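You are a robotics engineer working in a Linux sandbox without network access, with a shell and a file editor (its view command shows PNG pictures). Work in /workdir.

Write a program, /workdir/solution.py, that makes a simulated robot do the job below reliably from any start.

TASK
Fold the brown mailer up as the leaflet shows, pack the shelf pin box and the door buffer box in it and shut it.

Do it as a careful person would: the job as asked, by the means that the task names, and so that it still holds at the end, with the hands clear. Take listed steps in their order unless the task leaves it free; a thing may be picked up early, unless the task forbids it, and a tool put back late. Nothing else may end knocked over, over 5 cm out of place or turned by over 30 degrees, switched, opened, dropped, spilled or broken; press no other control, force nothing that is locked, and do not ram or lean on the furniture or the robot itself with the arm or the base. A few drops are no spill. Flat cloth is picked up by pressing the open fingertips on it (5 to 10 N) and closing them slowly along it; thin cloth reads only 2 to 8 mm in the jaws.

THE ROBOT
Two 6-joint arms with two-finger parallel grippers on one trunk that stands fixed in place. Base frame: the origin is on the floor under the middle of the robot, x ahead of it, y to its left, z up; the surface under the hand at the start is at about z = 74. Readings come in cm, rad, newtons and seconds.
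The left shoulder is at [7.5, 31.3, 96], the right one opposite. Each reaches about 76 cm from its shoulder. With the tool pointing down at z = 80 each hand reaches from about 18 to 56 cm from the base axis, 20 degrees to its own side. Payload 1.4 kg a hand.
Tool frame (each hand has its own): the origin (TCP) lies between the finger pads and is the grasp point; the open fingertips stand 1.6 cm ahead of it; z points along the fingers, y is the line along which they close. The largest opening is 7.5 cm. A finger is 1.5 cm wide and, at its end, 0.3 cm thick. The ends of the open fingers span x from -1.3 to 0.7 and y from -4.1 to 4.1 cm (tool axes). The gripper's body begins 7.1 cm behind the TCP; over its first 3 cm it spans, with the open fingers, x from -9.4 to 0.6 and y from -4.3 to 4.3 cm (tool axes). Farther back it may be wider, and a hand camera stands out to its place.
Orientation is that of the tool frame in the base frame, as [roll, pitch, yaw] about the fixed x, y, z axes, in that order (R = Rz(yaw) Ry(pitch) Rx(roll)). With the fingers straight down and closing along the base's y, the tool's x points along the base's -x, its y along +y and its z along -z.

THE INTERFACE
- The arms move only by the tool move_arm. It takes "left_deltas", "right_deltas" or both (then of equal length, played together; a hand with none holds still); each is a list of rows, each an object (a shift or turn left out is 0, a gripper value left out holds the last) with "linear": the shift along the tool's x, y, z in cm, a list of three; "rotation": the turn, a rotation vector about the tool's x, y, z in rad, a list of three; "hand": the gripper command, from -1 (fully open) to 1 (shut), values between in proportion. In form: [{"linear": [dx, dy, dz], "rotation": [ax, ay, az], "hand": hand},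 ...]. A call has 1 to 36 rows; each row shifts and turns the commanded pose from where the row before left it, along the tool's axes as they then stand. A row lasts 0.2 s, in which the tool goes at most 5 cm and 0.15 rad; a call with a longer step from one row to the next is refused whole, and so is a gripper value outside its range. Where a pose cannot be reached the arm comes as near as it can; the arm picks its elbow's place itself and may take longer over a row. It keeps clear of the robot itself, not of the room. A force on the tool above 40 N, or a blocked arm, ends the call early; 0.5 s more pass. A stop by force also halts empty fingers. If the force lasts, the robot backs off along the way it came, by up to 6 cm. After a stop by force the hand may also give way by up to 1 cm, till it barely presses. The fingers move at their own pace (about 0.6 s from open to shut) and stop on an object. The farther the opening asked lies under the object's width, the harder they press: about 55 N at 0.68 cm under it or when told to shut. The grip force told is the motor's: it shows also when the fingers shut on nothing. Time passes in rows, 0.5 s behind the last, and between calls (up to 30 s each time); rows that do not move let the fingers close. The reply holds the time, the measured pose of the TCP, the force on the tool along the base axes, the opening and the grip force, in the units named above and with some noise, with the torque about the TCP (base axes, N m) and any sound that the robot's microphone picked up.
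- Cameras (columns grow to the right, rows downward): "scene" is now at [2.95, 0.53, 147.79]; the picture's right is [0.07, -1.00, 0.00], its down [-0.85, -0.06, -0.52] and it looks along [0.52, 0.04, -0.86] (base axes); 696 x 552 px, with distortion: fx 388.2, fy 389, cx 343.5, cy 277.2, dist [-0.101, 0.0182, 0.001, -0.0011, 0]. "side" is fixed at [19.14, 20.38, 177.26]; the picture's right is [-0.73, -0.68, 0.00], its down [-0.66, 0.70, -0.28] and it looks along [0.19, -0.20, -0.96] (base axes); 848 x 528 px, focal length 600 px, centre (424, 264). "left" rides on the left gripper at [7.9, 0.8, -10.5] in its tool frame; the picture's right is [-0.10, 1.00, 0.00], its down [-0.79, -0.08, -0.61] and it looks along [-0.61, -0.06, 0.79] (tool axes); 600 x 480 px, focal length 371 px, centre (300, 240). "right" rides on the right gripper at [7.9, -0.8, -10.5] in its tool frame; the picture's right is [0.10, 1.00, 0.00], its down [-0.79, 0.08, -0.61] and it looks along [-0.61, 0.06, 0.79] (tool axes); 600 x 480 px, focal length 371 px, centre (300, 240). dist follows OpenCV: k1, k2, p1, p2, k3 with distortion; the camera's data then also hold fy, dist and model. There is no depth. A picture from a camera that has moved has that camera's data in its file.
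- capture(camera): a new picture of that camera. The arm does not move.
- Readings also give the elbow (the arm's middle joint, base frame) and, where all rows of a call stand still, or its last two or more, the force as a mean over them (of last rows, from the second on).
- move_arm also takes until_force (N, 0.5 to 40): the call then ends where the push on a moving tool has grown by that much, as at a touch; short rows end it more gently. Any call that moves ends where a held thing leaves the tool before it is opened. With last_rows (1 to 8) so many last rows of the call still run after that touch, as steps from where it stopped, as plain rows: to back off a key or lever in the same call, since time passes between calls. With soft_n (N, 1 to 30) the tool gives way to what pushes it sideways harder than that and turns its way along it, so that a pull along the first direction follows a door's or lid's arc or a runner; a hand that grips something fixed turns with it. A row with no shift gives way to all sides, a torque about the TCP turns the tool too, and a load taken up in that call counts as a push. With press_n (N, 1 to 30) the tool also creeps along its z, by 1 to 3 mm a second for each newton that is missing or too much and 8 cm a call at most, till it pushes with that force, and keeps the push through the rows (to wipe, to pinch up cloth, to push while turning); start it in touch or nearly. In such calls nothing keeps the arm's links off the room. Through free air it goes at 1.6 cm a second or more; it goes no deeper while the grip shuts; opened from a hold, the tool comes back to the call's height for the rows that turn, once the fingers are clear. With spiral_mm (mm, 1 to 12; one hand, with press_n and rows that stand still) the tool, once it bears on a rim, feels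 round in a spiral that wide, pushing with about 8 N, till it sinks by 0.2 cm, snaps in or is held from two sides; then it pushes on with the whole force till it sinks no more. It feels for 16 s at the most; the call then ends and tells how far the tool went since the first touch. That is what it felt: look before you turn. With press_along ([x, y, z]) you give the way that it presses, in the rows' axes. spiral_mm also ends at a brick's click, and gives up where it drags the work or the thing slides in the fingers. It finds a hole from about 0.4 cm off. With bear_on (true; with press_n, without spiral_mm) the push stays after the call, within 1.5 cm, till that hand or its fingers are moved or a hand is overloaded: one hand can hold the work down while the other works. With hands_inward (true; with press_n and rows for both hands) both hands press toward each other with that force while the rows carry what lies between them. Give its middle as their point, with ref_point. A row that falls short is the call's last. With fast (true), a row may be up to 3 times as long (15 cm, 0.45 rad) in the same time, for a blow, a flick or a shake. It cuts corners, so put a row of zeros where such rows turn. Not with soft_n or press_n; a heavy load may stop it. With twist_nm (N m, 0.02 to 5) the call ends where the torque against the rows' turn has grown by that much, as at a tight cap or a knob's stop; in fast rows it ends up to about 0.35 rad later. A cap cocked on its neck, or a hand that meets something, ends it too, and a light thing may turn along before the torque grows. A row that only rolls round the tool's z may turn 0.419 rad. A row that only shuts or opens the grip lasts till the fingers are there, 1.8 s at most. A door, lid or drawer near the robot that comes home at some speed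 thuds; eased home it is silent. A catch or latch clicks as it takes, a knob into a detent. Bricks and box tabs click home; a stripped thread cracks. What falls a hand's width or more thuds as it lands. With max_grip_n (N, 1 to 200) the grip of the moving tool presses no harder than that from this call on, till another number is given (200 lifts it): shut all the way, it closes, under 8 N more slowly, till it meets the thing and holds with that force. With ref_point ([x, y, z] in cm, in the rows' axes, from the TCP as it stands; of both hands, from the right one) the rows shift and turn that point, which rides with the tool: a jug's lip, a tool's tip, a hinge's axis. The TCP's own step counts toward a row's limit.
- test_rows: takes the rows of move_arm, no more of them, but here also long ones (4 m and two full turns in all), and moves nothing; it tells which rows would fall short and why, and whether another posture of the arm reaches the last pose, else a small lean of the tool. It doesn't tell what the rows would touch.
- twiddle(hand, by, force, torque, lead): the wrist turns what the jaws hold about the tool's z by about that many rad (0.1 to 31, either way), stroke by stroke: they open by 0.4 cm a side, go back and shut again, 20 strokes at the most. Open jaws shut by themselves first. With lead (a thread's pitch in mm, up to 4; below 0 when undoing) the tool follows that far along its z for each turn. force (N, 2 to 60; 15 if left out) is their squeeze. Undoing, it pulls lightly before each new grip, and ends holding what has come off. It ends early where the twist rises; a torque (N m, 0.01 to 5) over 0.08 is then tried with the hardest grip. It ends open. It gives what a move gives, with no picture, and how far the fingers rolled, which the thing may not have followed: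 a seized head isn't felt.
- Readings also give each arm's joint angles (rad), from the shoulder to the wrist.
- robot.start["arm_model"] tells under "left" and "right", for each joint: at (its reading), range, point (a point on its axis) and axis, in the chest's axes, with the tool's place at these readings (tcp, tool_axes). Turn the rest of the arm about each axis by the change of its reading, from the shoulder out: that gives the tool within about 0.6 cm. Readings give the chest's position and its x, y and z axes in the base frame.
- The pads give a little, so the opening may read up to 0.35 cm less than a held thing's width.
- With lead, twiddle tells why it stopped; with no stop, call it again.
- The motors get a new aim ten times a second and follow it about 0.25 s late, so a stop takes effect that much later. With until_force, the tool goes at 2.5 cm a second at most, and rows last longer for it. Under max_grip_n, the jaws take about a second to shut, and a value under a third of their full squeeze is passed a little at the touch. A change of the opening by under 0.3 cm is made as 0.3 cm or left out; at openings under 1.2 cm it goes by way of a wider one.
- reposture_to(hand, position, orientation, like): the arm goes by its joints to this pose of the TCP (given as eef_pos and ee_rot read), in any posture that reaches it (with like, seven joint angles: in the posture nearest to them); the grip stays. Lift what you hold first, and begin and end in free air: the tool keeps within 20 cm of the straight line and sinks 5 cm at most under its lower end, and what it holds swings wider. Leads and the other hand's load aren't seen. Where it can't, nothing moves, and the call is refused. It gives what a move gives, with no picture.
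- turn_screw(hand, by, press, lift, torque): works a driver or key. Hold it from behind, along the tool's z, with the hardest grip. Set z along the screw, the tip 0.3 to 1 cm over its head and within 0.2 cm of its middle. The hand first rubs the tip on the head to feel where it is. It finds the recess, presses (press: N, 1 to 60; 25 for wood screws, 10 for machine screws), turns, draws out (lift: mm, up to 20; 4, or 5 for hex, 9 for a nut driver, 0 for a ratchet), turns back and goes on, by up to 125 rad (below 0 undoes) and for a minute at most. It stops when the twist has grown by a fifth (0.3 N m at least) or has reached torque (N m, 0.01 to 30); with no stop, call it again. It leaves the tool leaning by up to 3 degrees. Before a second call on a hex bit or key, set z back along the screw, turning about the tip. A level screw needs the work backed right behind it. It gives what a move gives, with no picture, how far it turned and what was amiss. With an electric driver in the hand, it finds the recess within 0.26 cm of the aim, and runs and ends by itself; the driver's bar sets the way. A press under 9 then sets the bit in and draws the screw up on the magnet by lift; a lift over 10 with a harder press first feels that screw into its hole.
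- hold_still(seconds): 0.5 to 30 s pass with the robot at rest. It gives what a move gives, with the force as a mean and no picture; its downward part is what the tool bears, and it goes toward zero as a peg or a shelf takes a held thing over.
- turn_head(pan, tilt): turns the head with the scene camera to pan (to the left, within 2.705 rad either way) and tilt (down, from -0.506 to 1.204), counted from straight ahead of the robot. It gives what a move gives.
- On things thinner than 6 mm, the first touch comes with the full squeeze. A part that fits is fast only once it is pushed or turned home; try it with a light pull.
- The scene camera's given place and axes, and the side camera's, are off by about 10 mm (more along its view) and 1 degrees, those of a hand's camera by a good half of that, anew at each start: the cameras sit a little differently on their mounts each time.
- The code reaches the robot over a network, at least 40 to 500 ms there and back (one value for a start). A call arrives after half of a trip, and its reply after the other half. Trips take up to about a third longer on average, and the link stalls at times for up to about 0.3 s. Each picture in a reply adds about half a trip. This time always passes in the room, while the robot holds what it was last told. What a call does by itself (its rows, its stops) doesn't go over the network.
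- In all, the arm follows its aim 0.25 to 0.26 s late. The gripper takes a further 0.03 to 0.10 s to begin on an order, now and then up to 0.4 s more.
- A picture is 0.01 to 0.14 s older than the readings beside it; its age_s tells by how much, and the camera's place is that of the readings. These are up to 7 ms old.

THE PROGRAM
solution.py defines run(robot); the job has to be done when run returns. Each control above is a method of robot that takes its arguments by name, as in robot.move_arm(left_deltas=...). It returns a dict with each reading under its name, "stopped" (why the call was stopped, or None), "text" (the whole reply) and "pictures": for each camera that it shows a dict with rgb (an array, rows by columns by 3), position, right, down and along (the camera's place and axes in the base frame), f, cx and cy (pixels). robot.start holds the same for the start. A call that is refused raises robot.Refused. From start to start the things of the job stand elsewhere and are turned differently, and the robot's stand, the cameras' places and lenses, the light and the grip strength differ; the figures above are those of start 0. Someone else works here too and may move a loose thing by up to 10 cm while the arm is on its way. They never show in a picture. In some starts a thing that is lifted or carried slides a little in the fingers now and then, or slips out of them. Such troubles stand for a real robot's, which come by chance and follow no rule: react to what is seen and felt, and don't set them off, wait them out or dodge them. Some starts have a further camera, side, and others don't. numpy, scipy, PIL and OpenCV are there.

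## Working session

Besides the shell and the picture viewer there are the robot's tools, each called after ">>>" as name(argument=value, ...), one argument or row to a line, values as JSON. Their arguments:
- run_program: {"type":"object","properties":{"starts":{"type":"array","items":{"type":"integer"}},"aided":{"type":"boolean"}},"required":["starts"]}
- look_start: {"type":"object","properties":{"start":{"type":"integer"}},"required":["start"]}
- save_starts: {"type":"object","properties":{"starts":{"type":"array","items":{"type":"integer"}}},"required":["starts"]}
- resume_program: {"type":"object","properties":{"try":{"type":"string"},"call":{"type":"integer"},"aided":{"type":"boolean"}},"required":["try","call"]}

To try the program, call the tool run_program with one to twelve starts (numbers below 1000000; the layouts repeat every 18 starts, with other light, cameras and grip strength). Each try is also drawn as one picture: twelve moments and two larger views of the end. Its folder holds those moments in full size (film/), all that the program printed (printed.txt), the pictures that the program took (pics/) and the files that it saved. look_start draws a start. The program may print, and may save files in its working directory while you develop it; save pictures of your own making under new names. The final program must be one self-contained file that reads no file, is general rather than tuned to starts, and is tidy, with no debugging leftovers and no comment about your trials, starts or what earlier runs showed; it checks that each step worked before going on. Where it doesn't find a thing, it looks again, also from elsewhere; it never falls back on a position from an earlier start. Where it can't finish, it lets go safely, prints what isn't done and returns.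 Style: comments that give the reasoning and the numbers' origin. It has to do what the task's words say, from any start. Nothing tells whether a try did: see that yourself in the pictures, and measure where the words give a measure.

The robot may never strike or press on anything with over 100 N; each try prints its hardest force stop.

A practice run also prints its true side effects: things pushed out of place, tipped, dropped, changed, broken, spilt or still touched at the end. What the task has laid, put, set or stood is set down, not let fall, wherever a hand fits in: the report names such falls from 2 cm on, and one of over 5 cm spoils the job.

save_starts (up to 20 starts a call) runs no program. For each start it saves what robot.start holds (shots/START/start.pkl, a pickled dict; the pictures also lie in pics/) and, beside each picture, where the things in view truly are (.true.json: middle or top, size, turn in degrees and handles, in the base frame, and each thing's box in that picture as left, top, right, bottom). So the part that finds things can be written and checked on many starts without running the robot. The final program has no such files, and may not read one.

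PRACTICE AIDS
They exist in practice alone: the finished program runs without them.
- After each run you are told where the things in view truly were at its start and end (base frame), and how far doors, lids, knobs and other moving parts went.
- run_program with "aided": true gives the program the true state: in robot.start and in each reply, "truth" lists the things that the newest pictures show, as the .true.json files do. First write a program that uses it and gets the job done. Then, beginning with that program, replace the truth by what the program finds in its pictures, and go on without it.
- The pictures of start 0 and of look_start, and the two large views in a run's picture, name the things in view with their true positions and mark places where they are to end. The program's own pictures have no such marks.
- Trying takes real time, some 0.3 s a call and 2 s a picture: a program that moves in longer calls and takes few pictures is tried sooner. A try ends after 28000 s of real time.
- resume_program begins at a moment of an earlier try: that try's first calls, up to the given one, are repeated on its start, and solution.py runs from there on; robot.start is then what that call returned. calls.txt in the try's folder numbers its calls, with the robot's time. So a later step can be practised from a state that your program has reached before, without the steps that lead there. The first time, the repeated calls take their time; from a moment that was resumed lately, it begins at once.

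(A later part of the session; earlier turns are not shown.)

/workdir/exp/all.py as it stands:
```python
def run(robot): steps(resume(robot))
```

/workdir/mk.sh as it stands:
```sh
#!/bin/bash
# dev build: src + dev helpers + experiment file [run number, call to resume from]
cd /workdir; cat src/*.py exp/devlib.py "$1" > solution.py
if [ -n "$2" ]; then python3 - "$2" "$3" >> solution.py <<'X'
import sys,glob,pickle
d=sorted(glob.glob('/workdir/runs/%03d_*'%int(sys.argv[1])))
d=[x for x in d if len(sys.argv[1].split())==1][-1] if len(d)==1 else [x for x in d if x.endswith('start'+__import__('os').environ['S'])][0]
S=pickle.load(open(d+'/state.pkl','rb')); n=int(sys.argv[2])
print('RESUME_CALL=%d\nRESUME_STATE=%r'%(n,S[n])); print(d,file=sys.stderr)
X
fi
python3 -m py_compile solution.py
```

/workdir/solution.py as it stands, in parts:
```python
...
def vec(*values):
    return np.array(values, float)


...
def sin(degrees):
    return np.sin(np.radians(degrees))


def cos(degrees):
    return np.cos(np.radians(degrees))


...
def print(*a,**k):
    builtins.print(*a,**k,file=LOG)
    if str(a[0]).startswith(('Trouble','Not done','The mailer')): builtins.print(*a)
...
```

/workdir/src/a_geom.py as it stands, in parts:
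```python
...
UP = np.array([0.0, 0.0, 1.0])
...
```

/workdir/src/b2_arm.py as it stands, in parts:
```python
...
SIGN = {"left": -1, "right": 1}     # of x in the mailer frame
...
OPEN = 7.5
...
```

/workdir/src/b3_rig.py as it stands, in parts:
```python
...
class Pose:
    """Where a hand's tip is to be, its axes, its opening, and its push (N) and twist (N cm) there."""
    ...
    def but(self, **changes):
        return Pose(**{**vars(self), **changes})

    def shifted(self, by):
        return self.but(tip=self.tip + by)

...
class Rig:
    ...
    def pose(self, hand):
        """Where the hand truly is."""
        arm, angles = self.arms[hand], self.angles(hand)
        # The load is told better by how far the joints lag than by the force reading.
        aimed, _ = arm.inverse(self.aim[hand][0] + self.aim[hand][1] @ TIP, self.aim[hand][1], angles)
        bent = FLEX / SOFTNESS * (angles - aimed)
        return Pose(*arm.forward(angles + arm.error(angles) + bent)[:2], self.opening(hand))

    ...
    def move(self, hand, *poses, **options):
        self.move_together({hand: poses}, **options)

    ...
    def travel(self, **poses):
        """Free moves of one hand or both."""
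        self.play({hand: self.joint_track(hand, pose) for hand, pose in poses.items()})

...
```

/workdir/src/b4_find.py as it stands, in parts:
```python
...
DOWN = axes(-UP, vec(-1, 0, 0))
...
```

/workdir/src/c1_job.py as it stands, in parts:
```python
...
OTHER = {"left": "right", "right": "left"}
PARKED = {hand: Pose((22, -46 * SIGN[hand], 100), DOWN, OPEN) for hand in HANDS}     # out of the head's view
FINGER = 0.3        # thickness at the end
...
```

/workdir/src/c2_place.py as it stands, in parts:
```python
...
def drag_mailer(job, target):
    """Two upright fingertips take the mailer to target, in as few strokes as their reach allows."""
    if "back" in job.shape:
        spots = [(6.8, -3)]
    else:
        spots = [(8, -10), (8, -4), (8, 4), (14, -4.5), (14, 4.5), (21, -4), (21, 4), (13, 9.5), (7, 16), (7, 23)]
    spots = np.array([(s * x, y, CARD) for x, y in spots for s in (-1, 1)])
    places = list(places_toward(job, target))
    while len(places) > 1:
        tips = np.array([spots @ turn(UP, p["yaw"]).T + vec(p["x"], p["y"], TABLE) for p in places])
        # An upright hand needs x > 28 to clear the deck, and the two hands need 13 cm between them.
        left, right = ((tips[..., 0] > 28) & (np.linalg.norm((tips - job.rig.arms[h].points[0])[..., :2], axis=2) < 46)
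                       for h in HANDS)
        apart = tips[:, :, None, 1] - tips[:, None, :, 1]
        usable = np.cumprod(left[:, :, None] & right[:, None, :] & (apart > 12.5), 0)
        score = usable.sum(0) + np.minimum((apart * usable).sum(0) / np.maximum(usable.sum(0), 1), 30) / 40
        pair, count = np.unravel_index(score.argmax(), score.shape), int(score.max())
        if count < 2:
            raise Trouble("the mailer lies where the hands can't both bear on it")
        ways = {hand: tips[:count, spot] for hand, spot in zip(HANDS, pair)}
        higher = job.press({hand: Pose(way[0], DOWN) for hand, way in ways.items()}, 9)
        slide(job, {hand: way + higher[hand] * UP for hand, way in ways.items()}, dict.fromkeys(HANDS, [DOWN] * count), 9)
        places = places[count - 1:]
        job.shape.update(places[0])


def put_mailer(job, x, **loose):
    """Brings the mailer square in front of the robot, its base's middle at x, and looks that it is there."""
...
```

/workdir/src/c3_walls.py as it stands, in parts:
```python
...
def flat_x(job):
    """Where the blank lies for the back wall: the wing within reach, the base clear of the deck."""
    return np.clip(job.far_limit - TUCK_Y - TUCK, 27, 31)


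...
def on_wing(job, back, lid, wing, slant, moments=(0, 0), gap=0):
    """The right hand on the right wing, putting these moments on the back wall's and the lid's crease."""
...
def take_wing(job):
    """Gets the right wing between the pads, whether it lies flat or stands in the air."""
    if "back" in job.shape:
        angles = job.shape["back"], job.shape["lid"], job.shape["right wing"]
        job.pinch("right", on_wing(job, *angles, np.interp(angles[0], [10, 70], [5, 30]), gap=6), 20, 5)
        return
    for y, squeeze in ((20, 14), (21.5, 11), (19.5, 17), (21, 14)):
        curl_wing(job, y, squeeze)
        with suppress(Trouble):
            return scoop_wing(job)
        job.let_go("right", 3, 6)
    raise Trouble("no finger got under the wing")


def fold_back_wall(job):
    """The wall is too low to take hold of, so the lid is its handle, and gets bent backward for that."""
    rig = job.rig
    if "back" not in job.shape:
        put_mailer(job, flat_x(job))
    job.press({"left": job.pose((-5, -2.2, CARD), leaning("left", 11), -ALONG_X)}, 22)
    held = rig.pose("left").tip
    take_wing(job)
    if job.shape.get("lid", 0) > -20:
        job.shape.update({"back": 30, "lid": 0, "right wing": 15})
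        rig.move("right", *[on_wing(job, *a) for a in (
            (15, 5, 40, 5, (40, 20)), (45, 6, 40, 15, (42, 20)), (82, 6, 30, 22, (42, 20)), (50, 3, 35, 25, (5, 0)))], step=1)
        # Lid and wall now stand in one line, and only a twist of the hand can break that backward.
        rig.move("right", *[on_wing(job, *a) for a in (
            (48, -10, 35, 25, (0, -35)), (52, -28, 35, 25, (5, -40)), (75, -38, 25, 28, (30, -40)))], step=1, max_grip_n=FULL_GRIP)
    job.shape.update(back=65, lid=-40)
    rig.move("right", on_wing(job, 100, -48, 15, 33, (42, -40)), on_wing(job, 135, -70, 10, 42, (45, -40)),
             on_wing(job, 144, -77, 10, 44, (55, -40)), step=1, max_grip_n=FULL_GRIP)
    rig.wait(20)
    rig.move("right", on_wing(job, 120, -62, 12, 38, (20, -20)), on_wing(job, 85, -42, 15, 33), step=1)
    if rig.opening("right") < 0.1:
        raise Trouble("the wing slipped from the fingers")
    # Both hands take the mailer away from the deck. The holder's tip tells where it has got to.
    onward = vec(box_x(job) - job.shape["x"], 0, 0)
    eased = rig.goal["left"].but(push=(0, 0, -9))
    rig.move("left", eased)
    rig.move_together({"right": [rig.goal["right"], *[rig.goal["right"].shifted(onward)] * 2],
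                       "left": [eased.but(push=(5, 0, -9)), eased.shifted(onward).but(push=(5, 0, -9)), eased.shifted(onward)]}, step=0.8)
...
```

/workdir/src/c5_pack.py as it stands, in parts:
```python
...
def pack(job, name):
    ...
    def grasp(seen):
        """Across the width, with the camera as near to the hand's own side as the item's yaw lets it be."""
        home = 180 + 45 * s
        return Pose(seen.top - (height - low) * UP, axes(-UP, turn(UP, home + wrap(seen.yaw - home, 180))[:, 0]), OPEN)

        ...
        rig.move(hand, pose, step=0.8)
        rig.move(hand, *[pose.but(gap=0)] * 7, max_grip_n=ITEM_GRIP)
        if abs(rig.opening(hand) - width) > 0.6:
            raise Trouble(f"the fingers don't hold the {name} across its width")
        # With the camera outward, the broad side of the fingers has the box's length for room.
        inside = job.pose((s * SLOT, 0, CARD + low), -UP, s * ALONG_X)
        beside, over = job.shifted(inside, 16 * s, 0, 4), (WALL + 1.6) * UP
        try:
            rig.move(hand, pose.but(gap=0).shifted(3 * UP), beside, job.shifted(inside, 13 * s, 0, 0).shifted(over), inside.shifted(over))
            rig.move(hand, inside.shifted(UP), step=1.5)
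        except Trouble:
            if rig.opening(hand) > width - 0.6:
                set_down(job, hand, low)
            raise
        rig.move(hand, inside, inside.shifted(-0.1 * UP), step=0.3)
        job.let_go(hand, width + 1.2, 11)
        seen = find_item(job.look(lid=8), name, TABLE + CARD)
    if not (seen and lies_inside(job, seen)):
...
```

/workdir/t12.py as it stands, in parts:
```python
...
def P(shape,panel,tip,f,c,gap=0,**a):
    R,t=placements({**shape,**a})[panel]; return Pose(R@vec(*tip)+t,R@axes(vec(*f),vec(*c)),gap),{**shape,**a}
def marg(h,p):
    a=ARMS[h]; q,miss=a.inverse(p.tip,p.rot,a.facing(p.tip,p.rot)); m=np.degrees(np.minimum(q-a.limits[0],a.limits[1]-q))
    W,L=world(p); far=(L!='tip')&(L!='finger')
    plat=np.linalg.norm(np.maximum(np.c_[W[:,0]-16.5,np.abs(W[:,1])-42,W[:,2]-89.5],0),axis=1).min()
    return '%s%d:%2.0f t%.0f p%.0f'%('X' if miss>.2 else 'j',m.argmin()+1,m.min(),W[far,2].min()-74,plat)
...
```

```bash
cd /workdir && python3 - <<'X'
p='/workdir/src/c3_walls.py'; s=open(p).read()
s=s.replace('on_wing(job, 120, -62, 12, 38, (20, -20)), on_wing(job, 85, -42, 15, 33), step=1)','on_wing(job, 120, -62, 18, 35, (20, -20)), on_wing(job, 88, -42, 35, 24), step=1)')
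s=s.replace('''    if "back" not in job.shape:
        put_mailer(job, flat_x(job))
''','''    if "back" in job.shape:
        put_mailer(job, 31, back=25, lid=25)
    else:
        put_mailer(job, flat_x(job))
''')
open(p,'w').write(s)
p='/workdir/src/c2_place.py'; s=open(p).read()
s=s.replace('spots = [(6.8, -3)]','spots = [(6.8, -3), (6.8, -1)]')
open(p,'w').write(s)
p='/workdir/src/c1_job.py'; s=open(p).read()
s=s.replace('Pose((22, -46 * SIGN[hand], 100), DOWN, OPEN)','Pose((22, -46 * SIGN[hand], 99), DOWN, OPEN)')
open(p,'w').write(s)
X
./mk.sh exp/all.py && time python3 dry.py all | cut -c1-170
```

```text
0 park:742<survey:53 marg 4.4 lj4
0 fold_back_wall:1078 fing 0.0 r/right wing
0 fold_back_wall:1094 fing 0.0 l/back
0 sweep_ear:1182<fold_ears:1197 fing 0.1 r/right wing
0 hold_by_ear:1210<fold_sides:1286 card 0.0 lbody/left wing | fing 0.0 l/left wing
0 snap_tabs:1268<fold_side:1258<fold_sides:1287 fing 0.0 r/right outer
0 snap_tabs:1271<fold_side:1258<fold_sides:1287 fing 0.0 r/right inner
0 snap_tabs:1277<fold_side:1258<fold_sides:1287 fing 0.0 r/right outer
0 snap_tabs:1278<fold_side:1258<fold_sides:1287 fing 0.0 r/right rim
0 shut_on_card:773<hold_by_side:1219<fold_sides:1288 fing 0.0 r/right rim
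0 hold_by_side:1220<fold_sides:1288 fing 0.0 r/right rim
0 fold_side:1251<fold_sides:1290 fing 0.0 r/right rim
0 fold_side:1254<fold_sides:1290 fing 0.0 r/right rim
0 snap_tabs:1268<fold_side:1258<fold_sides:1290 fing 0.0 l/left outer
0 snap_tabs:1271<fold_side:1258<fold_sides:1290 fing 0.0 l/left inner
0 snap_tabs:1277<fold_side:1258<fold_sides:1290 fing 0.0 l/left outer
0 snap_tabs:1278<fold_side:1258<fold_sides:1290 fing 0.0 l/left rim
0 let_go:786<fold_sides:1292 fing 0.0 r/right rim
0 shut_on_card:773<pinch:781<hold_by_front:1356 fing 0.0 r/front
0 hold_by_front:1357<crease_flaps:1408 fing 0.0 r/front
0 crease_wing:1382<crease_flaps:1409 fing 0.0 l/left wing
0 crease_wing:1383<crease_flaps:1409 fing 0.0 l/left wing
0 shut_on_card:773<crease_wing:1384<crease_flaps:1409 fing 0.0 l/left wing
0 crease_wing:1386<crease_flaps:1409 fing 0.0 l/left wing
0 hold_by_front:1357<crease_flaps:1411 fing 0.0 l/front
0 let_go:786<crease_flaps:1412 fing 0.0 r/front
0 crease_wing:1382<crease_flaps:1413 fing 0.0 r/right wing
0 crease_wing:1383<crease_flaps:1413 fing 0.0 r/right wing
0 shut_on_card:773<crease_wing:1384<crease_flaps:1413 fing 0.0 r/right wing
0 crease_wing:1386<crease_flaps:1413 fing 0.0 r/right wing
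0 shut_on_card:773<pinch:781<crease_tuck:1397 fing 0.2 r/tuck
0 crease_tuck:1398<crease_flaps:1414 card 0.0 rbody/tuck | fing 0.0 r/tuck
0 let_go:786<crease_tuck:1399<crease_flaps:1414 fing 0.0 l/front
0 lower_lid:1432<shut_lid:1468 card 0.0 rbody/tuck | fing 0.0 r/tuck
0 lower_lid:1434<shut_lid:1468 card 0.4 rbody/tuck | fing 0.1 r/tuck
0 tuck_in:1454<shut_lid:1470 fing 0.1 r/tuck
0 tuck_in:1456<shut_lid:1470 card 0.8 lbody/lid | fing 0.0 l/lid
0 tuck_in:1458<shut_lid:1470 card 0.8 lbody/lid | fing 0.0 l/lid
0 tuck_in:1459<shut_lid:1470 card 0.8 lbody/lid | fing 0.0 r/tuck
0 tuck_in:1460<shut_lid:1470 card 0.0 rbody/tuck | fing 0.0 r/lid
0 lift_off:769<tuck_in:1461<shut_lid:1470 card 0.0 rbody/tuck | fing 0.0 r/lid
0 dry ok, about 624 s
1 dry ok, about 629 s
2 dry ok, about 645 s
3 dry ok, about 652 s
4 fold_back_wall:1094 card 0.8 lbody/lid | fing 0.0 l/back
4 dry ok, about 629 s
5 dry ok, about 624 s
6 dry ok, about 685 s
7 dry ok, about 643 s
8 dry ok, about 652 s
9 survey:55 marg 0.9 lj6
9 dry ok, about 629 s
10 Trouble while trying to pack the door buffer box: the right hand can't reach [ 37.  -41.   84.6]
10 dry ok, about 441 s
11 dry ok, about 627 s
12 dry ok, about 635 s
13 Trouble while trying to pack the shelf pin box: the left hand can't reach [37.  41.  84.5]
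13 dry ok, about 397 s
14 dry ok, about 657 s
15 dry ok, about 641 s
16 dry ok, about 639 s
17 dry ok, about 647 s
real	2m53.057s
user	2m42.046s
sys	0m11.113s
```

```bash
cd /workdir && python3 - <<'X'
p='/workdir/src/c5_pack.py'; s=open(p).read()
s=s.replace('''        """Across the width, with the camera as near to the hand's own side as the item's yaw lets it be."""
        home = 180 + 45 * s
''','''        """Across the width. Of the two ways round, the one with the camera nearer the shoulder is in the wrist's range."""
        x, y, _ = rig.arms[hand].points[0] - seen.top
        home = np.degrees(np.arctan2(y, x)) + 15 * s
''')
s=s.replace('''            rig.move(hand, pose.but(gap=0).shifted(3 * UP), beside, job.shifted(inside, 13 * s, 0, 0).shifted(over), inside.shifted(over))
''','''            rig.move(hand, pose.but(gap=0).shifted(3 * UP))
            rig.travel(**{hand: beside})
            rig.move(hand, job.shifted(inside, 13 * s, 0, 0).shifted(over), inside.shifted(over))
''')
open(p,'w').write(s)
X
./mk.sh exp/all.py && python3 dry.py 10 13 | grep -v "fing 0" | cut -c1-170
```

```text
10 park:742<survey:53 marg 4.4 lj4
10 dry ok, about 656 s
13 dry ok, about 633 s
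```

>>> run_program(
  starts=[0,6,13],
  aided=true,
)

```text
start 0: the program ran to its end; ended at 207 s after 81 calls; force stops 0; side effects: none; picture: runs/049_start0/film.png
truly, at the start (base frame, cm): brown mailer middle [31.7, 6.2, 74.1], turned -125.0 degrees; shelf pin box middle [38.4, 38.9, 74.9], turned 140.0 degrees; brown mailer inside top [32.0, 5.9, 74.3], turned -125.0 degrees; door buffer box middle [43.2, -28.3, 74.9], turned 30.0 degrees; brown mailer right back ear middle [31.9, -10.4, 74.1], turned to 0.0 degrees (shut 90.0, open 0.0); brown mailer right outer wall middle [23.7, -5.3, 74.1], turned to 0.0 degrees (shut 90.0, open 0.0); brown mailer right wall top middle [21.7, -8.2, 74.1], turned to 0.0 degrees (shut 90.0, open 0.0); brown mailer right lid wing middle [40.9, -14.9, 74.1], turned to 0.0 degrees (shut 90.0, open 0.0); brown mailer back wall middle [39.7, 0.6, 74.1], turned to -0.0 degrees (shut 90.0, open 0.0); brown mailer right inner wall middle [19.7, -11.0, 74.1], turned to 0.0 degrees (shut 90.0, open 0.0); brown mailer lid middle [47.6, -4.9, 74.1], turned to -0.0 degrees (shut 90.0, open 0.0); brown mailer right front ear middle [16.0, 0.6, 74.1], turned to -0.0 degrees (shut 90.0, open 0.0); brown mailer front wall middle [23.7, 11.8, 74.1], turned to 0.0 degrees (shut 90.0, open 0.0); brown mailer tuck flap middle [55.3, -10.3, 74.1], turned to -0.0 degrees (shut 90.0, open 0.0); brown mailer left back ear middle [47.3, 11.7, 74.1], turned to 0.0 degrees (shut 90.0, open 0.0); brown mailer left lid wing middle [54.7, 4.9, 74.1], turned to 0.0 degrees (shut 90.0, open 0.0)
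truly, at the end (base frame, cm): brown mailer middle [31.9, -0.7, 74.2], turned -91.0 degrees; shelf pin box middle [38.4, 38.9, 74.9], turned 140.0 degrees; brown mailer inside top [32.3, -0.7, 74.3], turned -91.0 degrees; door buffer box middle [36.1, -41.9, 74.9], turned 30.0 degrees; brown mailer left inner wall middle [32.1, 20.2, 74.2], turned to 0.0 degrees (shut 90.0, open 0.0); brown mailer right inner wall middle [31.6, -21.6, 74.2], turned to 0.0 degrees (shut 90.0, open 0.0); brown mailer left wall top middle [32.1, 16.8, 74.2], turned to 0.0 degrees (shut 90.0, open 0.0); brown mailer right wall top middle [31.6, -18.2, 74.2], turned to -0.0 degrees (shut 90.0, open 0.0); brown mailer left front ear middle [22.3, 12.9, 74.2], turned to 0.0 degrees (shut 90.0, open 0.0); brown mailer left outer wall middle [32.0, 13.3, 74.2], turned to 0.0 degrees (shut 90.0, open 0.0); brown mailer right front ear middle [22.0, -14.1, 74.2], turned to 0.0 degrees (shut 90.0, open 0.0); brown mailer right outer wall middle [31.7, -14.7, 74.2], turned to 0.0 degrees (shut 90.0, open 0.0)
truly, parts that move: brown mailer right back ear turns from 90 (shut) to 0 (open) degrees: 0 at the start, 0 to 0 on the way, 0 at the end; brown mailer right outer wall turns from 90 (shut) to 0 (open) degrees: 0 at the start, 0 to 0 on the way, 0 at the end; brown mailer right wall top turns from 90 (shut) to 0 (open) degrees: 0 at the start, 0 to 0 on the way, -0 at the end; brown mailer right lid wing turns from 90 (shut) to 0 (open) degrees: 0 at the start, 0 to 0.1 on the way, 0.1 at the end; brown mailer back wall turns from 90 (shut) to 0 (open) degrees: -0 at the start, -0 to -0 on the way, -0 at the end; brown mailer right inner wall turns from 90 (shut) to 0 (open) degrees: 0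 at the start, 0 to 0 on the way, 0 at the end; brown mailer lid turns from 90 (shut) to 0 (open) degrees: -0 at the start, -0 to -0 on the way, -0 at the end; brown mailer right front ear turns from 90 (shut) to 0 (open) degrees: -0 at the start, -0 to -0 on the way, 0 at the end
Trouble while trying to fold up the back wall: the wing slipped from the fingers

start 6: the program ran to its end; ended at 132 s after 64 calls; force stops 0; side effects: none; picture: runs/049_start6/film.png
truly, at the start (base frame, cm): brown mailer middle [43.3, -4.9, 74.1], turned 108.0 degrees; shelf pin box middle [27.4, 28.9, 74.9], turned 1.0 degrees; brown mailer inside top [42.9, -5.0, 74.3], turned 108.0 degrees; door buffer box middle [62.9, -28.6, 74.9], turned -90.0 degrees; brown mailer right back ear middle [29.9, 4.9, 74.1], turned to 0.0 degrees (shut 90.0, open 0.0); brown mailer right wall top middle [37.9, 11.7, 74.1], turned to 0.0 degrees (shut 90.0, open 0.0); brown mailer right outer wall middle [39.0, 8.4, 74.1], turned to 0.0 degrees (shut 90.0, open 0.0); brown mailer right inner wall middle [36.8, 15.0, 74.1], turned to 0.0 degrees (shut 90.0, open 0.0); brown mailer right lid wing middle [20.9, 0.5, 74.1], turned to 0.0 degrees (shut 90.0, open 0.0); brown mailer right front ear middle [48.3, 10.9, 74.1], turned to -0.0 degrees (shut 90.0, open 0.0); brown mailer back wall middle [34.0, -7.9, 74.1], turned to -0.0 degrees (shut 90.0, open 0.0); brown mailer lid middle [24.8, -10.9, 74.1], turned to 0.0 degrees (shut 90.0, open 0.0); brown mailer front wall middle [52.6, -1.8, 74.1], turned to 0.0 degrees (shut 90.0, open 0.0); brown mailer tuck flap middle [16.0, -13.8, 74.1], turned to -0.0 degrees (shut 90.0, open 0.0); brown mailer left back ear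 middle [38.3, -20.7, 74.1], turned to 0.0 degrees (shut 90.0, open 0.0); brown mailer left outer wall middle [47.7, -18.2, 74.1], turned to 0.0 degrees (shut 90.0, open 0.0)
truly, at the end (base frame, cm): brown mailer middle [41.2, -0.8, 74.2], turned 141.0 degrees; shelf pin box middle [36.0, 38.8, 74.9], turned 20.0 degrees; brown mailer inside top [40.9, -1.2, 74.3], turned 141.0 degrees; door buffer box middle [36.0, -41.2, 74.9], turned -91.0 degrees; brown mailer tuck flap middle [23.3, -23.3, 74.2], turned to 0.0 degrees (shut 90.0, open 0.0); brown mailer left lid wing middle [38.4, -23.7, 74.2], turned to 0.1 degrees (shut 90.0, open 0.0); brown mailer lid middle [29.1, -16.1, 74.2], turned to 0.0 degrees (shut 90.0, open 0.0); brown mailer right front ear middle [36.7, 15.1, 74.2], turned to 0.0 degrees (shut 90.0, open 0.0); brown mailer right inner wall middle [24.8, 12.2, 74.2], turned to -0.0 degrees (shut 90.0, open 0.0); brown mailer right wall top middle [27.5, 10.0, 74.2], turned to 0.0 degrees (shut 90.0, open 0.0)
truly, parts that move: brown mailer right back ear turns from 90 (shut) to 0 (open) degrees: 0 at the start, 0 to 0.1 on the way, 0.1 at the end; brown mailer right wall top turns from 90 (shut) to 0 (open) degrees: 0 at the start, 0 to 0 on the way, 0 at the end; brown mailer right outer wall turns from 90 (shut) to 0 (open) degrees: 0 at the start, 0 to 0 on the way, 0 at the end; brown mailer right inner wall turns from 90 (shut) to 0 (open) degrees: 0 at the start, 0 to 0 on the way, -0 at the end; brown mailer right lid wing turns from 90 (shut) to 0 (open) degrees: 0 at the start, 0 to 0.1 on the way, 0.1 at the end; brown mailer right front ear turns from 90 (shut) to 0 (open) degrees: -0 at the start, -0 to -0 on the way, 0 at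 the end; brown mailer back wall turns from 90 (shut) to 0 (open) degrees: -0 at the start, -0 to -0 on the way, -0 at the end; brown mailer lid turns from 90 (shut) to 0 (open) degrees: 0 at the start, 0 to 0 on the way, 0 at the end
Trouble while trying to fold up the back wall: the right hand fell short

start 13: the program ran to its end; ended at 214 s after 82 calls; force stops 0; side effects: none; picture: runs/049_start13/film.png
truly, at the start (base frame, cm): brown mailer middle [24.9, 1.6, 74.1], turned -78.0 degrees; shelf pin box middle [59.4, 39.4, 74.9], turned 70.0 degrees; brown mailer inside top [25.3, 1.7, 74.3], turned -78.0 degrees; door buffer box middle [47.2, -44.2, 74.9], turned 169.0 degrees; brown mailer left inner wall middle [20.6, 22.1, 74.1], turned to 0.0 degrees (shut 90.0, open 0.0); brown mailer left wall top middle [21.3, 18.8, 74.1], turned to 0.0 degrees (shut 90.0, open 0.0); brown mailer left back ear middle [31.6, 16.8, 74.1], turned to 0.0 degrees (shut 90.0, open 0.0); brown mailer right inner wall middle [29.2, -18.8, 74.1], turned to 0.0 degrees (shut 90.0, open 0.0); brown mailer left outer wall middle [22.0, 15.3, 74.1], turned to 0.0 degrees (shut 90.0, open 0.0); brown mailer left lid wing middle [41.6, 17.5, 74.1], turned to 0.0 degrees (shut 90.0, open 0.0); brown mailer right wall top middle [28.5, -15.5, 74.1], turned to 0.0 degrees (shut 90.0, open 0.0)
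truly, at the end (base frame, cm): brown mailer middle [30.4, 0.5, 74.1], turned -85.0 degrees; shelf pin box middle [36.3, 41.0, 74.9], turned 70.0 degrees; brown mailer inside top [30.8, 0.6, 74.3], turned -85.0 degrees; door buffer box middle [47.2, -44.2, 74.9], turned 169.0 degrees; brown mailer left inner wall middle [28.6, 21.4, 74.2], turned to -0.0 degrees (shut 90.0, open 0.0); brown mailer right inner wall middle [32.2, -20.3, 74.2], turned to 0.1 degrees (shut 90.0, open 0.0); brown mailer left wall top middle [28.9, 17.9, 74.2], turned to 0.0 degrees (shut 90.0, open 0.0); brown mailer right wall top middle [31.9, -16.9, 74.2], turned to -0.1 degrees (shut 90.0, open 0.0); brown mailer right front ear middle [22.0, -13.8, 74.2], turned to 0.0 degrees (shut 90.0, open 0.0); brown mailer left outer wall middle [29.2, 14.5, 74.2], turned to 0.0 degrees (shut 90.0, open 0.0); brown mailer left front ear middle [19.6, 13.1, 74.2], turned to 0.0 degrees (shut 90.0, open 0.0); brown mailer right outer wall middle [31.6, -13.4, 74.2], turned to 0.0 degrees (shut 90.0, open 0.0); brown mailer left back ear middle [38.9, 14.8, 74.2], turned to 0.0 degrees (shut 90.0, open 0.0)
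truly, parts that move: brown mailer left inner wall turns from 90 (shut) to 0 (open) degrees: 0 at the start, 0 to 0 on the way, -0 at the end; brown mailer left wall top turns from 90 (shut) to 0 (open) degrees: 0 at the start, 0 to 0 on the way, 0 at the end; brown mailer left back ear turns from 90 (shut) to 0 (open) degrees: 0 at the start, 0 to 0 on the way, 0 at the end; brown mailer right inner wall turns from 90 (shut) to 0 (open) degrees: 0 at the start, 0 to 0.1 on the way, 0.1 at the end; brown mailer left outer wall turns from 90 (shut) to 0 (open) degrees: 0 at the start, 0 to 0 on the way, 0 at the end; brown mailer left lid wing turns from 90 (shut) to 0 (open) degrees: 0 at the start, 0 to 0 on the way, 0 at the end; brown mailer right wall top turns from 90 (shut) to 0 (open) degrees: 0 at the start, -0.1 to 0 on the way, -0.1 at the end; brown mailer right front ear turns from 90 (shut) to 0 (open) degrees: -0 at the start, -0 to -0 on the way, 0 at the end
Trouble while trying to fold up the back wall: the wing slipped from the fingers
```

```bash
cd /workdir; cat > lg.sh <<'X'
#!/bin/bash
# lg.sh RUN START FROM TO : log lines between two call numbers
d=$(ls -d /workdir/runs/$(printf %03d $1)_start$2); awk -v a=${3:-0} -v b=${4:-9999} '{ if (match($0,/^#[0-9]+/)) n=substr($0,2,RLENGTH-1)+0; if (n>=a && n<=b) print }' $d/log.txt | grep -v -E "^#[0-9]+ (park|survey|lift_off)" | cut -c1-${W:-165}
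X
chmod +x lg.sh; ./lg.sh 49 0 | tail -42; echo; ./lg.sh 49 6 | tail -12;  echo; ./lg.sh 49 13 | tail -18
```

```text
  ITEM door  ([37.0, -40.6, 75.8], 33, True) | s[38.4, 38.9, 74.9]140 d[36.1, -41.9, 74.9]30
#40 wait 0.5 | T 31.7 6.2 -125
STEP fold up the back wall #40 t76 T 31.7 6.2 -125 s[38.4, 38.9, 74.9]140 d[36.1, -41.9, 74.9]30
  LOOK 30.9 7.3 -123 | T 31.7 6.2 -125
#42 press<drag_mailer l -21.1,3.7,9.6 e-0.1,-0.3,0.3 F0,-1,1 g0.00 r 13.3,9.8,9.5 e0.3,0.3,0.2 F1,-0,2 g0.00 | T 31.7 6.2 -125
#43 press<drag_mailer l -20.9,3.8,1.7 e0.1,-0.2,0.2 F2,-6,1 g0.00 r 13.0,9.7,1.8 e0.0,0.2,0.3 F1,0,1 g0.00 | T 31.7 6.2 -125
#44 press<drag_mailer l -21.0,4.0,-0.0 e0.0,0.0,-0.3 F-3,6,6 g0.00 r 13.1,9.8,0.3 e0.1,0.3,0.0 F-0,0,6 g0.00 | T 31.7 6.2 -125
#45 slide<drag_mailer l -14.6,-3.1,0.1 e-0.8,0.9,0.1 F-2,0,14 g0.00 r 11.7,19.7,0.3 e-0.1,0.6,-0.1 F-4,1,8 g0.00 | T 31.2 0.2 -98
  LOOK 30.5 1.2 -96 | T 31.1 0.2 -98
#49 press<drag_mailer l -14.0,4.6,9.3 e0.0,0.1,0.0 F-1,-4,1 g0.00 r 21.2,3.9,9.6 e0.2,-0.1,0.3 F-1,1,1 g0.00 | T 31.1 0.2 -98
#50 press<drag_mailer l -14.1,4.6,1.4 e-0.1,0.1,-0.1 F-0,-1,2 g0.00 r 21.1,4.0,1.7 e0.1,-0.0,0.2 F0,-1,1 g0.00 | T 31.1 0.2 -98
#51 press<drag_mailer l -14.0,4.5,0.1 e-0.0,0.0,-0.2 F-1,-4,5 g0.00 r 21.1,4.2,0.3 e0.1,0.2,-0.0 F-1,-0,2 g0.00 | T 31.1 0.2 -98
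#52 slide<drag_mailer l -13.3,3.7,0.2 e-0.1,0.1,0.0 F-1,-1,7 g0.00 r 21.7,7.3,0.3 e0.0,0.5,-0.0 F1,-2,6 g0.00 | T 31.5 -0.9 -93
  LOOK 30.9 0.2 -91 | T 31.5 -0.9 -93
#56 press<fold_back_wall l -5.2,-2.2,9.3 e-0.2,0.0,0.0 F0,-0,2 g0.00 | T 31.5 -0.9 -93
#57 press<fold_back_wall l -5.0,-2.1,1.8 e0.0,0.1,0.3 F-0,0,2 g0.00 | T 31.5 -0.9 -93
#58 press<fold_back_wall l -5.0,-2.1,0.4 e0.0,0.1,0.1 F1,-1,22 g0.00 | T 31.5 -0.9 -93
#59 press<curl_wing r 12.6,19.8,9.3 e0.2,-0.2,0.1 F2,-8,0 g7.50 | T 31.5 -0.9 -93
#60 press<curl_wing r 12.4,20.0,1.7 e0.1,0.0,0.4 F-1,2,-0 g7.50 | T 31.5 -0.9 -93
#61 press<curl_wing r 12.7,20.0,0.2 e0.3,-0.0,0.1 F-3,5,10 g7.48 | T 31.5 -0.9 -93
#62 curl_wing<take_wing r 12.6,19.8,0.1 e0.2,-0.2,-0.2 F-0,0,25 g7.48 | T 31.5 -0.9 -93
#63 curl_wing<take_wing r 12.2,19.7,0.0 e0.3,-0.3,-0.2 F-1,2,26 g6.72 | T 31.5 -0.9 -93
#63 curl_wing<take_wing r 12.2,19.7,0.0 e0.3,-0.3,-0.2 F-1,2,26 g6.72 | T 31.5 -0.9 -93
#64 curl_wing<take_wing r 12.1,19.9,4.3 e0.3,-0.1,0.0 F-1,-0,-3 g7.50 | T 31.5 -0.9 -93
#65 scoop_wing<take_wing r 15.8,20.6,5.5 e0.2,0.1,0.3 F-1,-3,1 g5.00 | T 31.5 -0.9 -93
#66 scoop_wing<take_wing r 15.4,20.6,2.3 e0.3,0.1,-0.1 F4,5,3 g4.98 | T 31.5 -0.9 -93
#67 scoop_wing<take_wing r 10.5,20.4,4.8 e-0.3,-0.1,0.9 F1,8,-4 g5.00 | T 31.9 -0.7 -91
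#68 shut_on_card<scoop_wing r 12.4,20.4,2.1 e0.1,-0.1,0.3 F-1,-1,0 g1.99 | T 31.9 -0.7 -91
#70 fold_back_wall<f r 12.3,13.7,12.5 e0.0,-0.1,0.4 F-1,-3,0 g0.00 | T 31.9 -0.7 -91
#71 fold_back_wall<f r 12.6,9.3,13.2 e0.1,-4.2,1.4 F0,6,-1 g0.00 | T 31.9 -0.7 -91
#72 fold_back_wall<f r 14.8,1.3,9.9 e2.0,-2.7,-1.2 F0,4,-0 g0.00 | T 31.9 -0.7 -91
#73 wait 20 | T 31.9 -0.7 -91
#74 fold_back_wall<f r 12.4,10.7,13.2 e0.1,-0.1,0.0 F1,-0,-1 g0.00 | T 31.9 -0.7 -91
Trouble while trying to fold up the back wall: the wing slipped from the fingers
#75 let_go<retreat l -6.2,-2.2,6.0 e0.0,-0.1,-0.2 F2,1,-2 g2.50 | T 31.9 -0.7 -91
#76 retreat l -6.3,-2.2,11.2 e0.0,-0.1,-0.1 F1,2,-2 g2.50 | T 31.9 -0.7 -91
#77 retreat l -45.5,-9.5,25.1 e0.1,0.3,0.1 F1,1,-3 g7.50 | T 31.9 -0.7 -91
#78 let_go<retreat r 17.2,10.3,17.1 e0.2,0.2,-0.1 F-0,-1,-1 g2.50 | T 31.9 -0.7 -91
#79 retreat r 17.2,10.3,22.1 e0.2,0.1,-0.1 F0,0,-2 g2.50 | T 31.9 -0.7 -91
#80 retreat r 46.5,-8.2,25.2 e0.2,-0.1,0.2 F2,1,3 g7.50 | T 31.9 -0.7 -91
#81 wait 0.5 | T 31.9 -0.7 -91
END ['fold up the back wall', 'fold up the front wall', 'fold in the ears', 'fold the sides over and click them home', 'pack the shelf pin box', 'pack the door buffe

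#57 press<drag_mailer l 3.3,2.9,9.4 e-0.0,-0.0,-0.0 F4,-4,-0 g0.00 r -2.9,15.5,9.6 e0.0,0.0,-0.0 F-4,-1,0 g0.00 | T 41.2 -0.8 141
Trouble while trying to fold up the back wall: the right hand fell short
   TEXT 58 left hand out of reach, approached as far as the arm can: row 6 (row 6: the arm would meet the other arm; short by 2.0 cm and 0.0 rad)
#58 let_go<retreat l 3.2,2.9,9.4 e-0.0,0.0,0.0 F1,-2,1 g2.51 | T 41.2 -0.8 141
   TEXT 59 left hand out of reach, approached as far as the arm can: row 1 (row 1: the arm would meet the other arm; short by 2.5 cm and 0.0 rad)
#59 retreat l 3.2,2.9,9.4 e-0.0,0.0,0.0 F3,-1,-0 g2.51 | T 41.2 -0.8 141
#60 retreat l 17.0,-42.3,25.3 e0.0,-0.1,0.3 F-3,-2,1 g7.50 | T 41.2 -0.8 141
#61 let_go<retreat r -3.0,15.1,15.6 e-0.1,-0.3,-0.0 F0,0,-1 g2.51 | T 41.2 -0.8 141
#62 retreat r -2.8,15.2,20.6 e0.1,-0.2,-0.1 F2,2,-1 g2.51 | T 41.2 -0.8 141
#63 retreat r 14.0,49.5,24.9 e0.4,-0.2,-0.1 F1,-2,-1 g7.49 | T 41.2 -0.8 141
#64 wait 0.5 | T 41.2 -0.8 141
END ['fold up the back wall', 'fold up the front wall', 'fold in the ears', 'fold the sides over and click them home', 'pack the shelf pin box', 'pack the door buffe

#66 scoop_wing<take_wing r 15.6,20.4,5.2 e-0.0,-0.1,-0.0 F-0,2,0 g5.02 | T 30.1 0.2 -88
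#67 scoop_wing<take_wing r 15.2,20.4,2.3 e0.1,-0.1,-0.1 F-0,-5,5 g4.99 | T 30.1 0.2 -88
#68 scoop_wing<take_wing r 10.4,20.3,4.4 e-0.4,-0.2,0.5 F-0,0,-1 g5.02 | T 30.6 0.5 -85
#69 shut_on_card<scoop_wing r 12.0,20.6,1.8 e-0.2,0.1,-0.0 F0,3,-1 g2.30 | T 30.6 0.5 -85
#71 fold_back_wall<f r 12.1,13.4,12.2 e-0.2,-0.3,0.1 F-1,-6,1 g0.00 | T 30.6 0.5 -85
#72 fold_back_wall<f r 12.5,9.0,13.0 e-0.1,-4.5,1.1 F1,6,-1 g0.00 | T 30.6 0.5 -85
#73 fold_back_wall<f r 14.6,1.1,9.6 e1.7,-2.8,-1.4 F-1,4,-1 g0.00 | T 30.6 0.5 -85
#74 wait 20 | T 30.6 0.5 -85
#75 fold_back_wall<f r 12.1,10.5,13.1 e-0.2,-0.3,-0.1 F0,-1,1 g0.00 | T 30.6 0.5 -85
Trouble while trying to fold up the back wall: the wing slipped from the fingers
#76 let_go<retreat l -6.8,-2.4,6.2 e-0.3,-0.2,-0.1 F1,-0,-2 g2.50 | T 30.4 0.5 -85
#77 retreat l -6.7,-2.3,11.1 e-0.2,-0.2,-0.1 F0,0,-2 g2.50 | T 30.4 0.5 -85
#78 retreat l -46.2,-7.2,25.1 e0.1,-0.0,0.1 F1,-1,-2 g7.47 | T 30.4 0.5 -85
#79 let_go<retreat r 16.6,9.8,16.7 e-0.0,-0.1,-0.3 F1,0,-2 g2.50 | T 30.4 0.5 -85
#80 retreat r 16.6,9.8,21.5 e-0.0,-0.2,-0.5 F-0,-0,-3 g2.50 | T 30.4 0.5 -85
#81 retreat r 45.3,-9.6,25.0 e-0.3,-0.1,-0.0 F2,3,2 g7.46 | T 30.4 0.5 -85
#82 wait 0.5 | T 30.4 0.5 -85
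END ['fold up the back wall', 'fold up the front wall', 'fold in the ears', 'fold the sides over and click them home', 'pack the shelf pin box', 'pack the door buffe
```

```bash
cd /workdir && grep -n -E "^ *(6[2-9]|70)\b" runs/049_start0/calls.txt | cut -c1-260; ./lg.sh 49 6 44 57; cat > t17.py <<'X'
from t12 import *
def leaning(hand, outward, forward=0):
    return vec(-SIGN[hand] * sin(outward), cos(outward) * sin(forward), -cos(outward) * cos(forward))
for cx in (28,31):
  for f in (5,12,20):
    S=dict(x=cx,y=0,yaw=-90); print(cx,f,[marg('right',P(S,'base',(8.3+3.6*cos(l),20,.3+3.6*sin(l)),leaning('right',-l,f),(0,-1,0))[0]) for l in (0,12,25,35,45)])
X
python3 t17.py; grep -h "pinch_up(" runs/03[0-4]_start4/solution.py | grep -v "def " | cut -c1-200
```

```text
62:62 129.2 s move_arm
63:63 131.1 s move_arm
64:64 133.7 s move_arm
65:65 137.7 s move_arm
66:66 139.9 s move_arm
67:67 143.9 s move_arm
68:68 146.2 s move_arm
69:69 154.2 s move_arm
70:70 158.3 s move_arm
#44 drag_item<put_aside r -28.7,-11.5,2.2 e0.0,-0.1,0.4 F0,-2,13 g0.00 | s[36.0, 38.8, 74.9]20 d[62.9, -28.6, 74.9]-90
#46 slide<drag_item r -32.6,17.8,1.9 e0.0,0.3,-0.3 F0,0,-1 g0.00 | s[36.0, 38.8, 74.9]20 d[36.0, -41.2, 74.9]-92
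  ITEM door  ([36.4, -40.8, 75.8], 91, True) | s[36.0, 38.8, 74.9]20 d[36.0, -41.2, 74.9]-91
#50 wait 0.5 | T 43.3 -4.9 108
STEP fold up the back wall #50 t99 T 43.3 -4.9 108 s[36.0, 38.8, 74.9]20 d[36.0, -41.2, 74.9]-91
  LOOK 43.2 -4.4 109 | T 43.3 -4.9 108
#52 press<drag_mailer l 7.9,4.0,9.4 e-0.1,0.0,0.1 F5,4,-1 g0.00 r -6.9,15.9,9.3 e0.1,-0.1,0.0 F0,0,1 g0.00 | T 43.3 -4.9 108
#53 press<drag_mailer l 7.9,4.0,1.9 e-0.1,0.0,0.4 F-1,0,2 g0.00 r -6.8,15.9,1.6 e0.2,-0.1,0.1 F0,-0,2 g0.00 | T 43.3 -4.9 108
#54 press<drag_mailer l 8.0,4.0,0.1 e0.0,0.0,-0.2 F3,3,4 g0.00 r -6.9,16.0,0.3 e0.1,0.0,0.0 F-0,1,11 g0.00 | T 43.3 -4.9 108
#55 slide<drag_mailer l 7.6,11.5,0.2 e-0.5,-0.4,0.2 F-4,-3,10 g0.00 r -8.5,3.1,0.6 e-0.1,0.9,0.2 F0,-3,12 g0.00 | T 41.2 -0.9 141
   TEXT 57 left hand out of reach, approached as far as the arm can: row 3 (row 3: the arm would meet the other arm; short by 2.1 cm and 0.0 rad) right hand out of r
#57 press<drag_mailer l 3.3,2.9,9.4 e-0.0,-0.0,-0.0 F4,-4,-0 g0.00 r -2.9,15.5,9.6 e0.0,0.0,-0.0 F-4,-1,0 g0.00 | T 41.2 -0.8 141
Trouble while trying to fold up the back wall: the right hand fell short
   TEXT 58 left hand out of reach, approached as far as the arm can: row 6 (row 6: the arm would meet the other arm; short by 2.0 cm and 0.0 rad)
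28 5 ['j4:39 t9 p21', 'j4:26 t8 p21', 'j4: 3 t8 p21', 'X4: 0 t7 p21', 'X4: 0 t6 p21']
28 12 ['j4:51 t9 p19', 'j4:39 t8 p20', 'j4:21 t7 p20', 'X4: 0 t6 p20', 'X4: 0 t5 p20']
28 20 ['j4:65 t7 p18', 'j4:53 t8 p18', 'j4:35 t7 p18', 'j4:15 t6 p19', 'X4: 0 t5 p19']
31 5 ['j4:31 t9 p24', 'j4:15 t8 p24', 'X4: 0 t8 p24', 'X4: 0 t7 p24', 'X4: 0 t6 p24']
31 12 ['j4:46 t9 p22', 'j4:33 t8 p23', 'j4: 4 t7 p23', 'X4: 0 t6 p23', 'X4: 0 t5 p23']
31 20 ['j4:60 t7 p21', 'j4:48 t8 p21', 'j4:29 t7 p21', 'X4: 1 t6 p22', 'X4: 0 t5 p22']
    ok=job.pinch_up(h,(6,-HALF_Y),-ALONG_Y,WALL,ALONG_X,tilt=5); rig.look('scene'); rig.wait(.5); st(job,h,str(ok))
        ok=job.pinch_up(h,(6,-HALF_Y),-ALONG_Y,WALL,ALONG_X,tilt=0,squeeze=sq,press=pr); st(job,h,str(ok))
        ok=job.pinch_up(h,cr,ALONG_X*SIGN[h],L,-ALONG_Y,tilt=tilt,squeeze=sq,press=pr,bend=b); st(job,h,str(ok))
        ok=job.pinch_up(h,cr,ALONG_X*SIGN[h],L,-ALONG_Y,tilt=tilt,squeeze=sq,press=pr,bend=b); st(job,h,str(ok))
    job.pinch_up('right',(EAR_X,9.3),ALONG_X,EAR,-ALONG_Y,tilt=5,squeeze=7,press=16,bend=2)
```

```bash
cd /workdir && for r in 31 32 33; do grep -h -B3 "pinch_up(h" runs/0${r}_start4/solution.py | grep "for " | cut -c1-260; grep -v "^    z" runs/0${r}_start4/log.txt | grep -E "rw|True|False" | cut -c1-120 | head -22; done
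```

```text
    for sq,pr in ((22,30),(30,32),(30,32)):
#65 down 0.27 r [  5.8 -10.1   0.1] e [-0.2 -0.3 -0. ] F [ 0 -1  8] g7.46 T 38.4 -0.1 -97.0 back=81 lid=-40 rbe=-35 rw=2
#67 shut r [ 6.1 -9.8 -0. ] e [ 0.1 -0.3 -0.1] F [ 0 -1 29] g6.80 T 38.3 -0.1 -97.0 back=82 lid=-40 rbe=-35 rw=22 lbe=-3
#68 lean 14 r [ 5.7 -9.3  0.8] e [-0.3  0.  -0.4] F [ 0  1 16] g4.44 T 38.3 0.0 -97.0 back=82 lid=-41 rbe=-35 rw=22 lbe=
#70 False r [ 5.9 -9.6 10.1] e [-0.1 -0.3 -0.1] F [ 0  0 -1] g7.50 T 38.4 -0.1 -97.0 back=81 lid=-41 rbe=-33 rw=22 lbe=-
#75 down 0.32 r [  5.8 -10.1   0.2] e [-0.2 -0.3  0. ] F [-1 -2  8] g7.50 T 38.4 -0.1 -97.0 back=81 lid=-41 rbe=-33 rw=2
#77 shut r [  6.3 -10.2  -0.2] e [ 0.3 -0.7 -0.4] F [ 0 -1 30] g5.87 T 38.4 -0.1 -97.0 back=80 lid=-42 rbe=-33 rw=22 lbe
#78 lean 14 r [  6.  -10.2   1.2] e [-0.  -1.3  0.1] F [-1 -5 24] g5.66 T 38.4 -0.1 -97.0 front=19 back=81 lid=-42 rbe=-
#79 lean 45 r [ 5.6 -7.   0.4] e [-0.4  1.  -2.2] F [ 4 -8 12] g0.00 T 39.3 0.3 -96.0 front=2 back=71 lid=-46 rbe=-31 rw
    for h,cr,L,sq,pr,b,tilt in (('right',(WING_X,20),WING,13,28,4,15),('left',(-WING_X,20),WING,9,22,4,15),('right',(EAR_X,9.3),EAR,7,16,2,5),('left',(-INNER_X,0),6.05,12,26,4,0),('right',(INNER_X,0),6.05,16,30,4,0)):
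#29 lean 5 r [11.8 19.7  0.3] e [-0.  -0.3 -0.2] F [ 1  0 24] g6.37 T 30.3 -1.4 -92.0 rw=9
#30 lean 12 r [11.7 19.7  0.7] e [-0.  -0.3 -0.2] F [ 1  1 24] g6.31 T 30.3 -1.4 -92.0 rw=17
#31 lean 22 r [12.2 19.9  1.3] e [ 0.6 -0.1 -0.2] F [ 1 -1 20] g5.05 T 30.3 -1.4 -92.0 rw=27
#32 lean 40 r [11.3 20.7  1.9] e [ 0.3  0.7 -0.6] F [ 7 -5 24] g4.89 T 30.6 -1.2 -91.0 rw=43
    for h,cr,L,sq,pr,b,tilt in (('left',(-WING_X,20),WING,9,22,4,18),('right',(EAR_X,9.3),EAR,7,16,2,5),('left',(-INNER_X,0),6.05,11,26,4,0),('right',(INNER_X,0),6.05,8,22,4,0),('right',(WING_X,20),WING,7,20,4,18)):
#32 True l [-12.4  19.9   6.6] e [-0.  -0.1 -0.2] F [ 3  7 -1] g7.50 T 30.1 -1.4 -92.0 lw=8
#43 False r [13.6  9.2  6.4] e [ 0.1 -0.1 -0.1] F [-2  5 -1] g7.50 T 30.2 -0.9 -91.0 rbe=4 lw=8
#54 True l [-20.8  -0.1   6.4] e [-0.  -0.1 -0.3] F [ 0  2 -1] g7.49 T 30.2 -1.0 -91.0 rbe=4 lw=8
#65 True r [21.   0.   6.4] e [ 0.2  0.  -0.2] F [-2  3 -1] g7.50 T 30.2 -1.0 -91.0 rbe=4 lw=8
#73 lean 8 r [11.8 19.8  0.6] e [-0.3 -0.2 -0.3] F [-1  2 17] g6.33 T 30.2 -1.1 -91.0 rbe=4 rw=11 lw=8
#74 lean 14 r [11.7 19.7  0.9] e [-0.3 -0.3 -0.4] F [ 1 -2 16] g6.29 T 30.2 -1.1 -91.0 rbe=4 rw=18 lw=8
#75 lean 22 r [11.4 19.8  1.1] e [-0.5 -0.2 -0.6] F [ 0  1 12] g4.49 T 30.2 -1.1 -91.0 rbe=4 rw=4 lw=8
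#76 True r [12.6 19.6  6.3] e [ 0.2 -0.4 -0.4] F [-3  6 -1] g7.46 T 30.2 -1.1 -91.0 rbe=4 rw=4 lw=8
```

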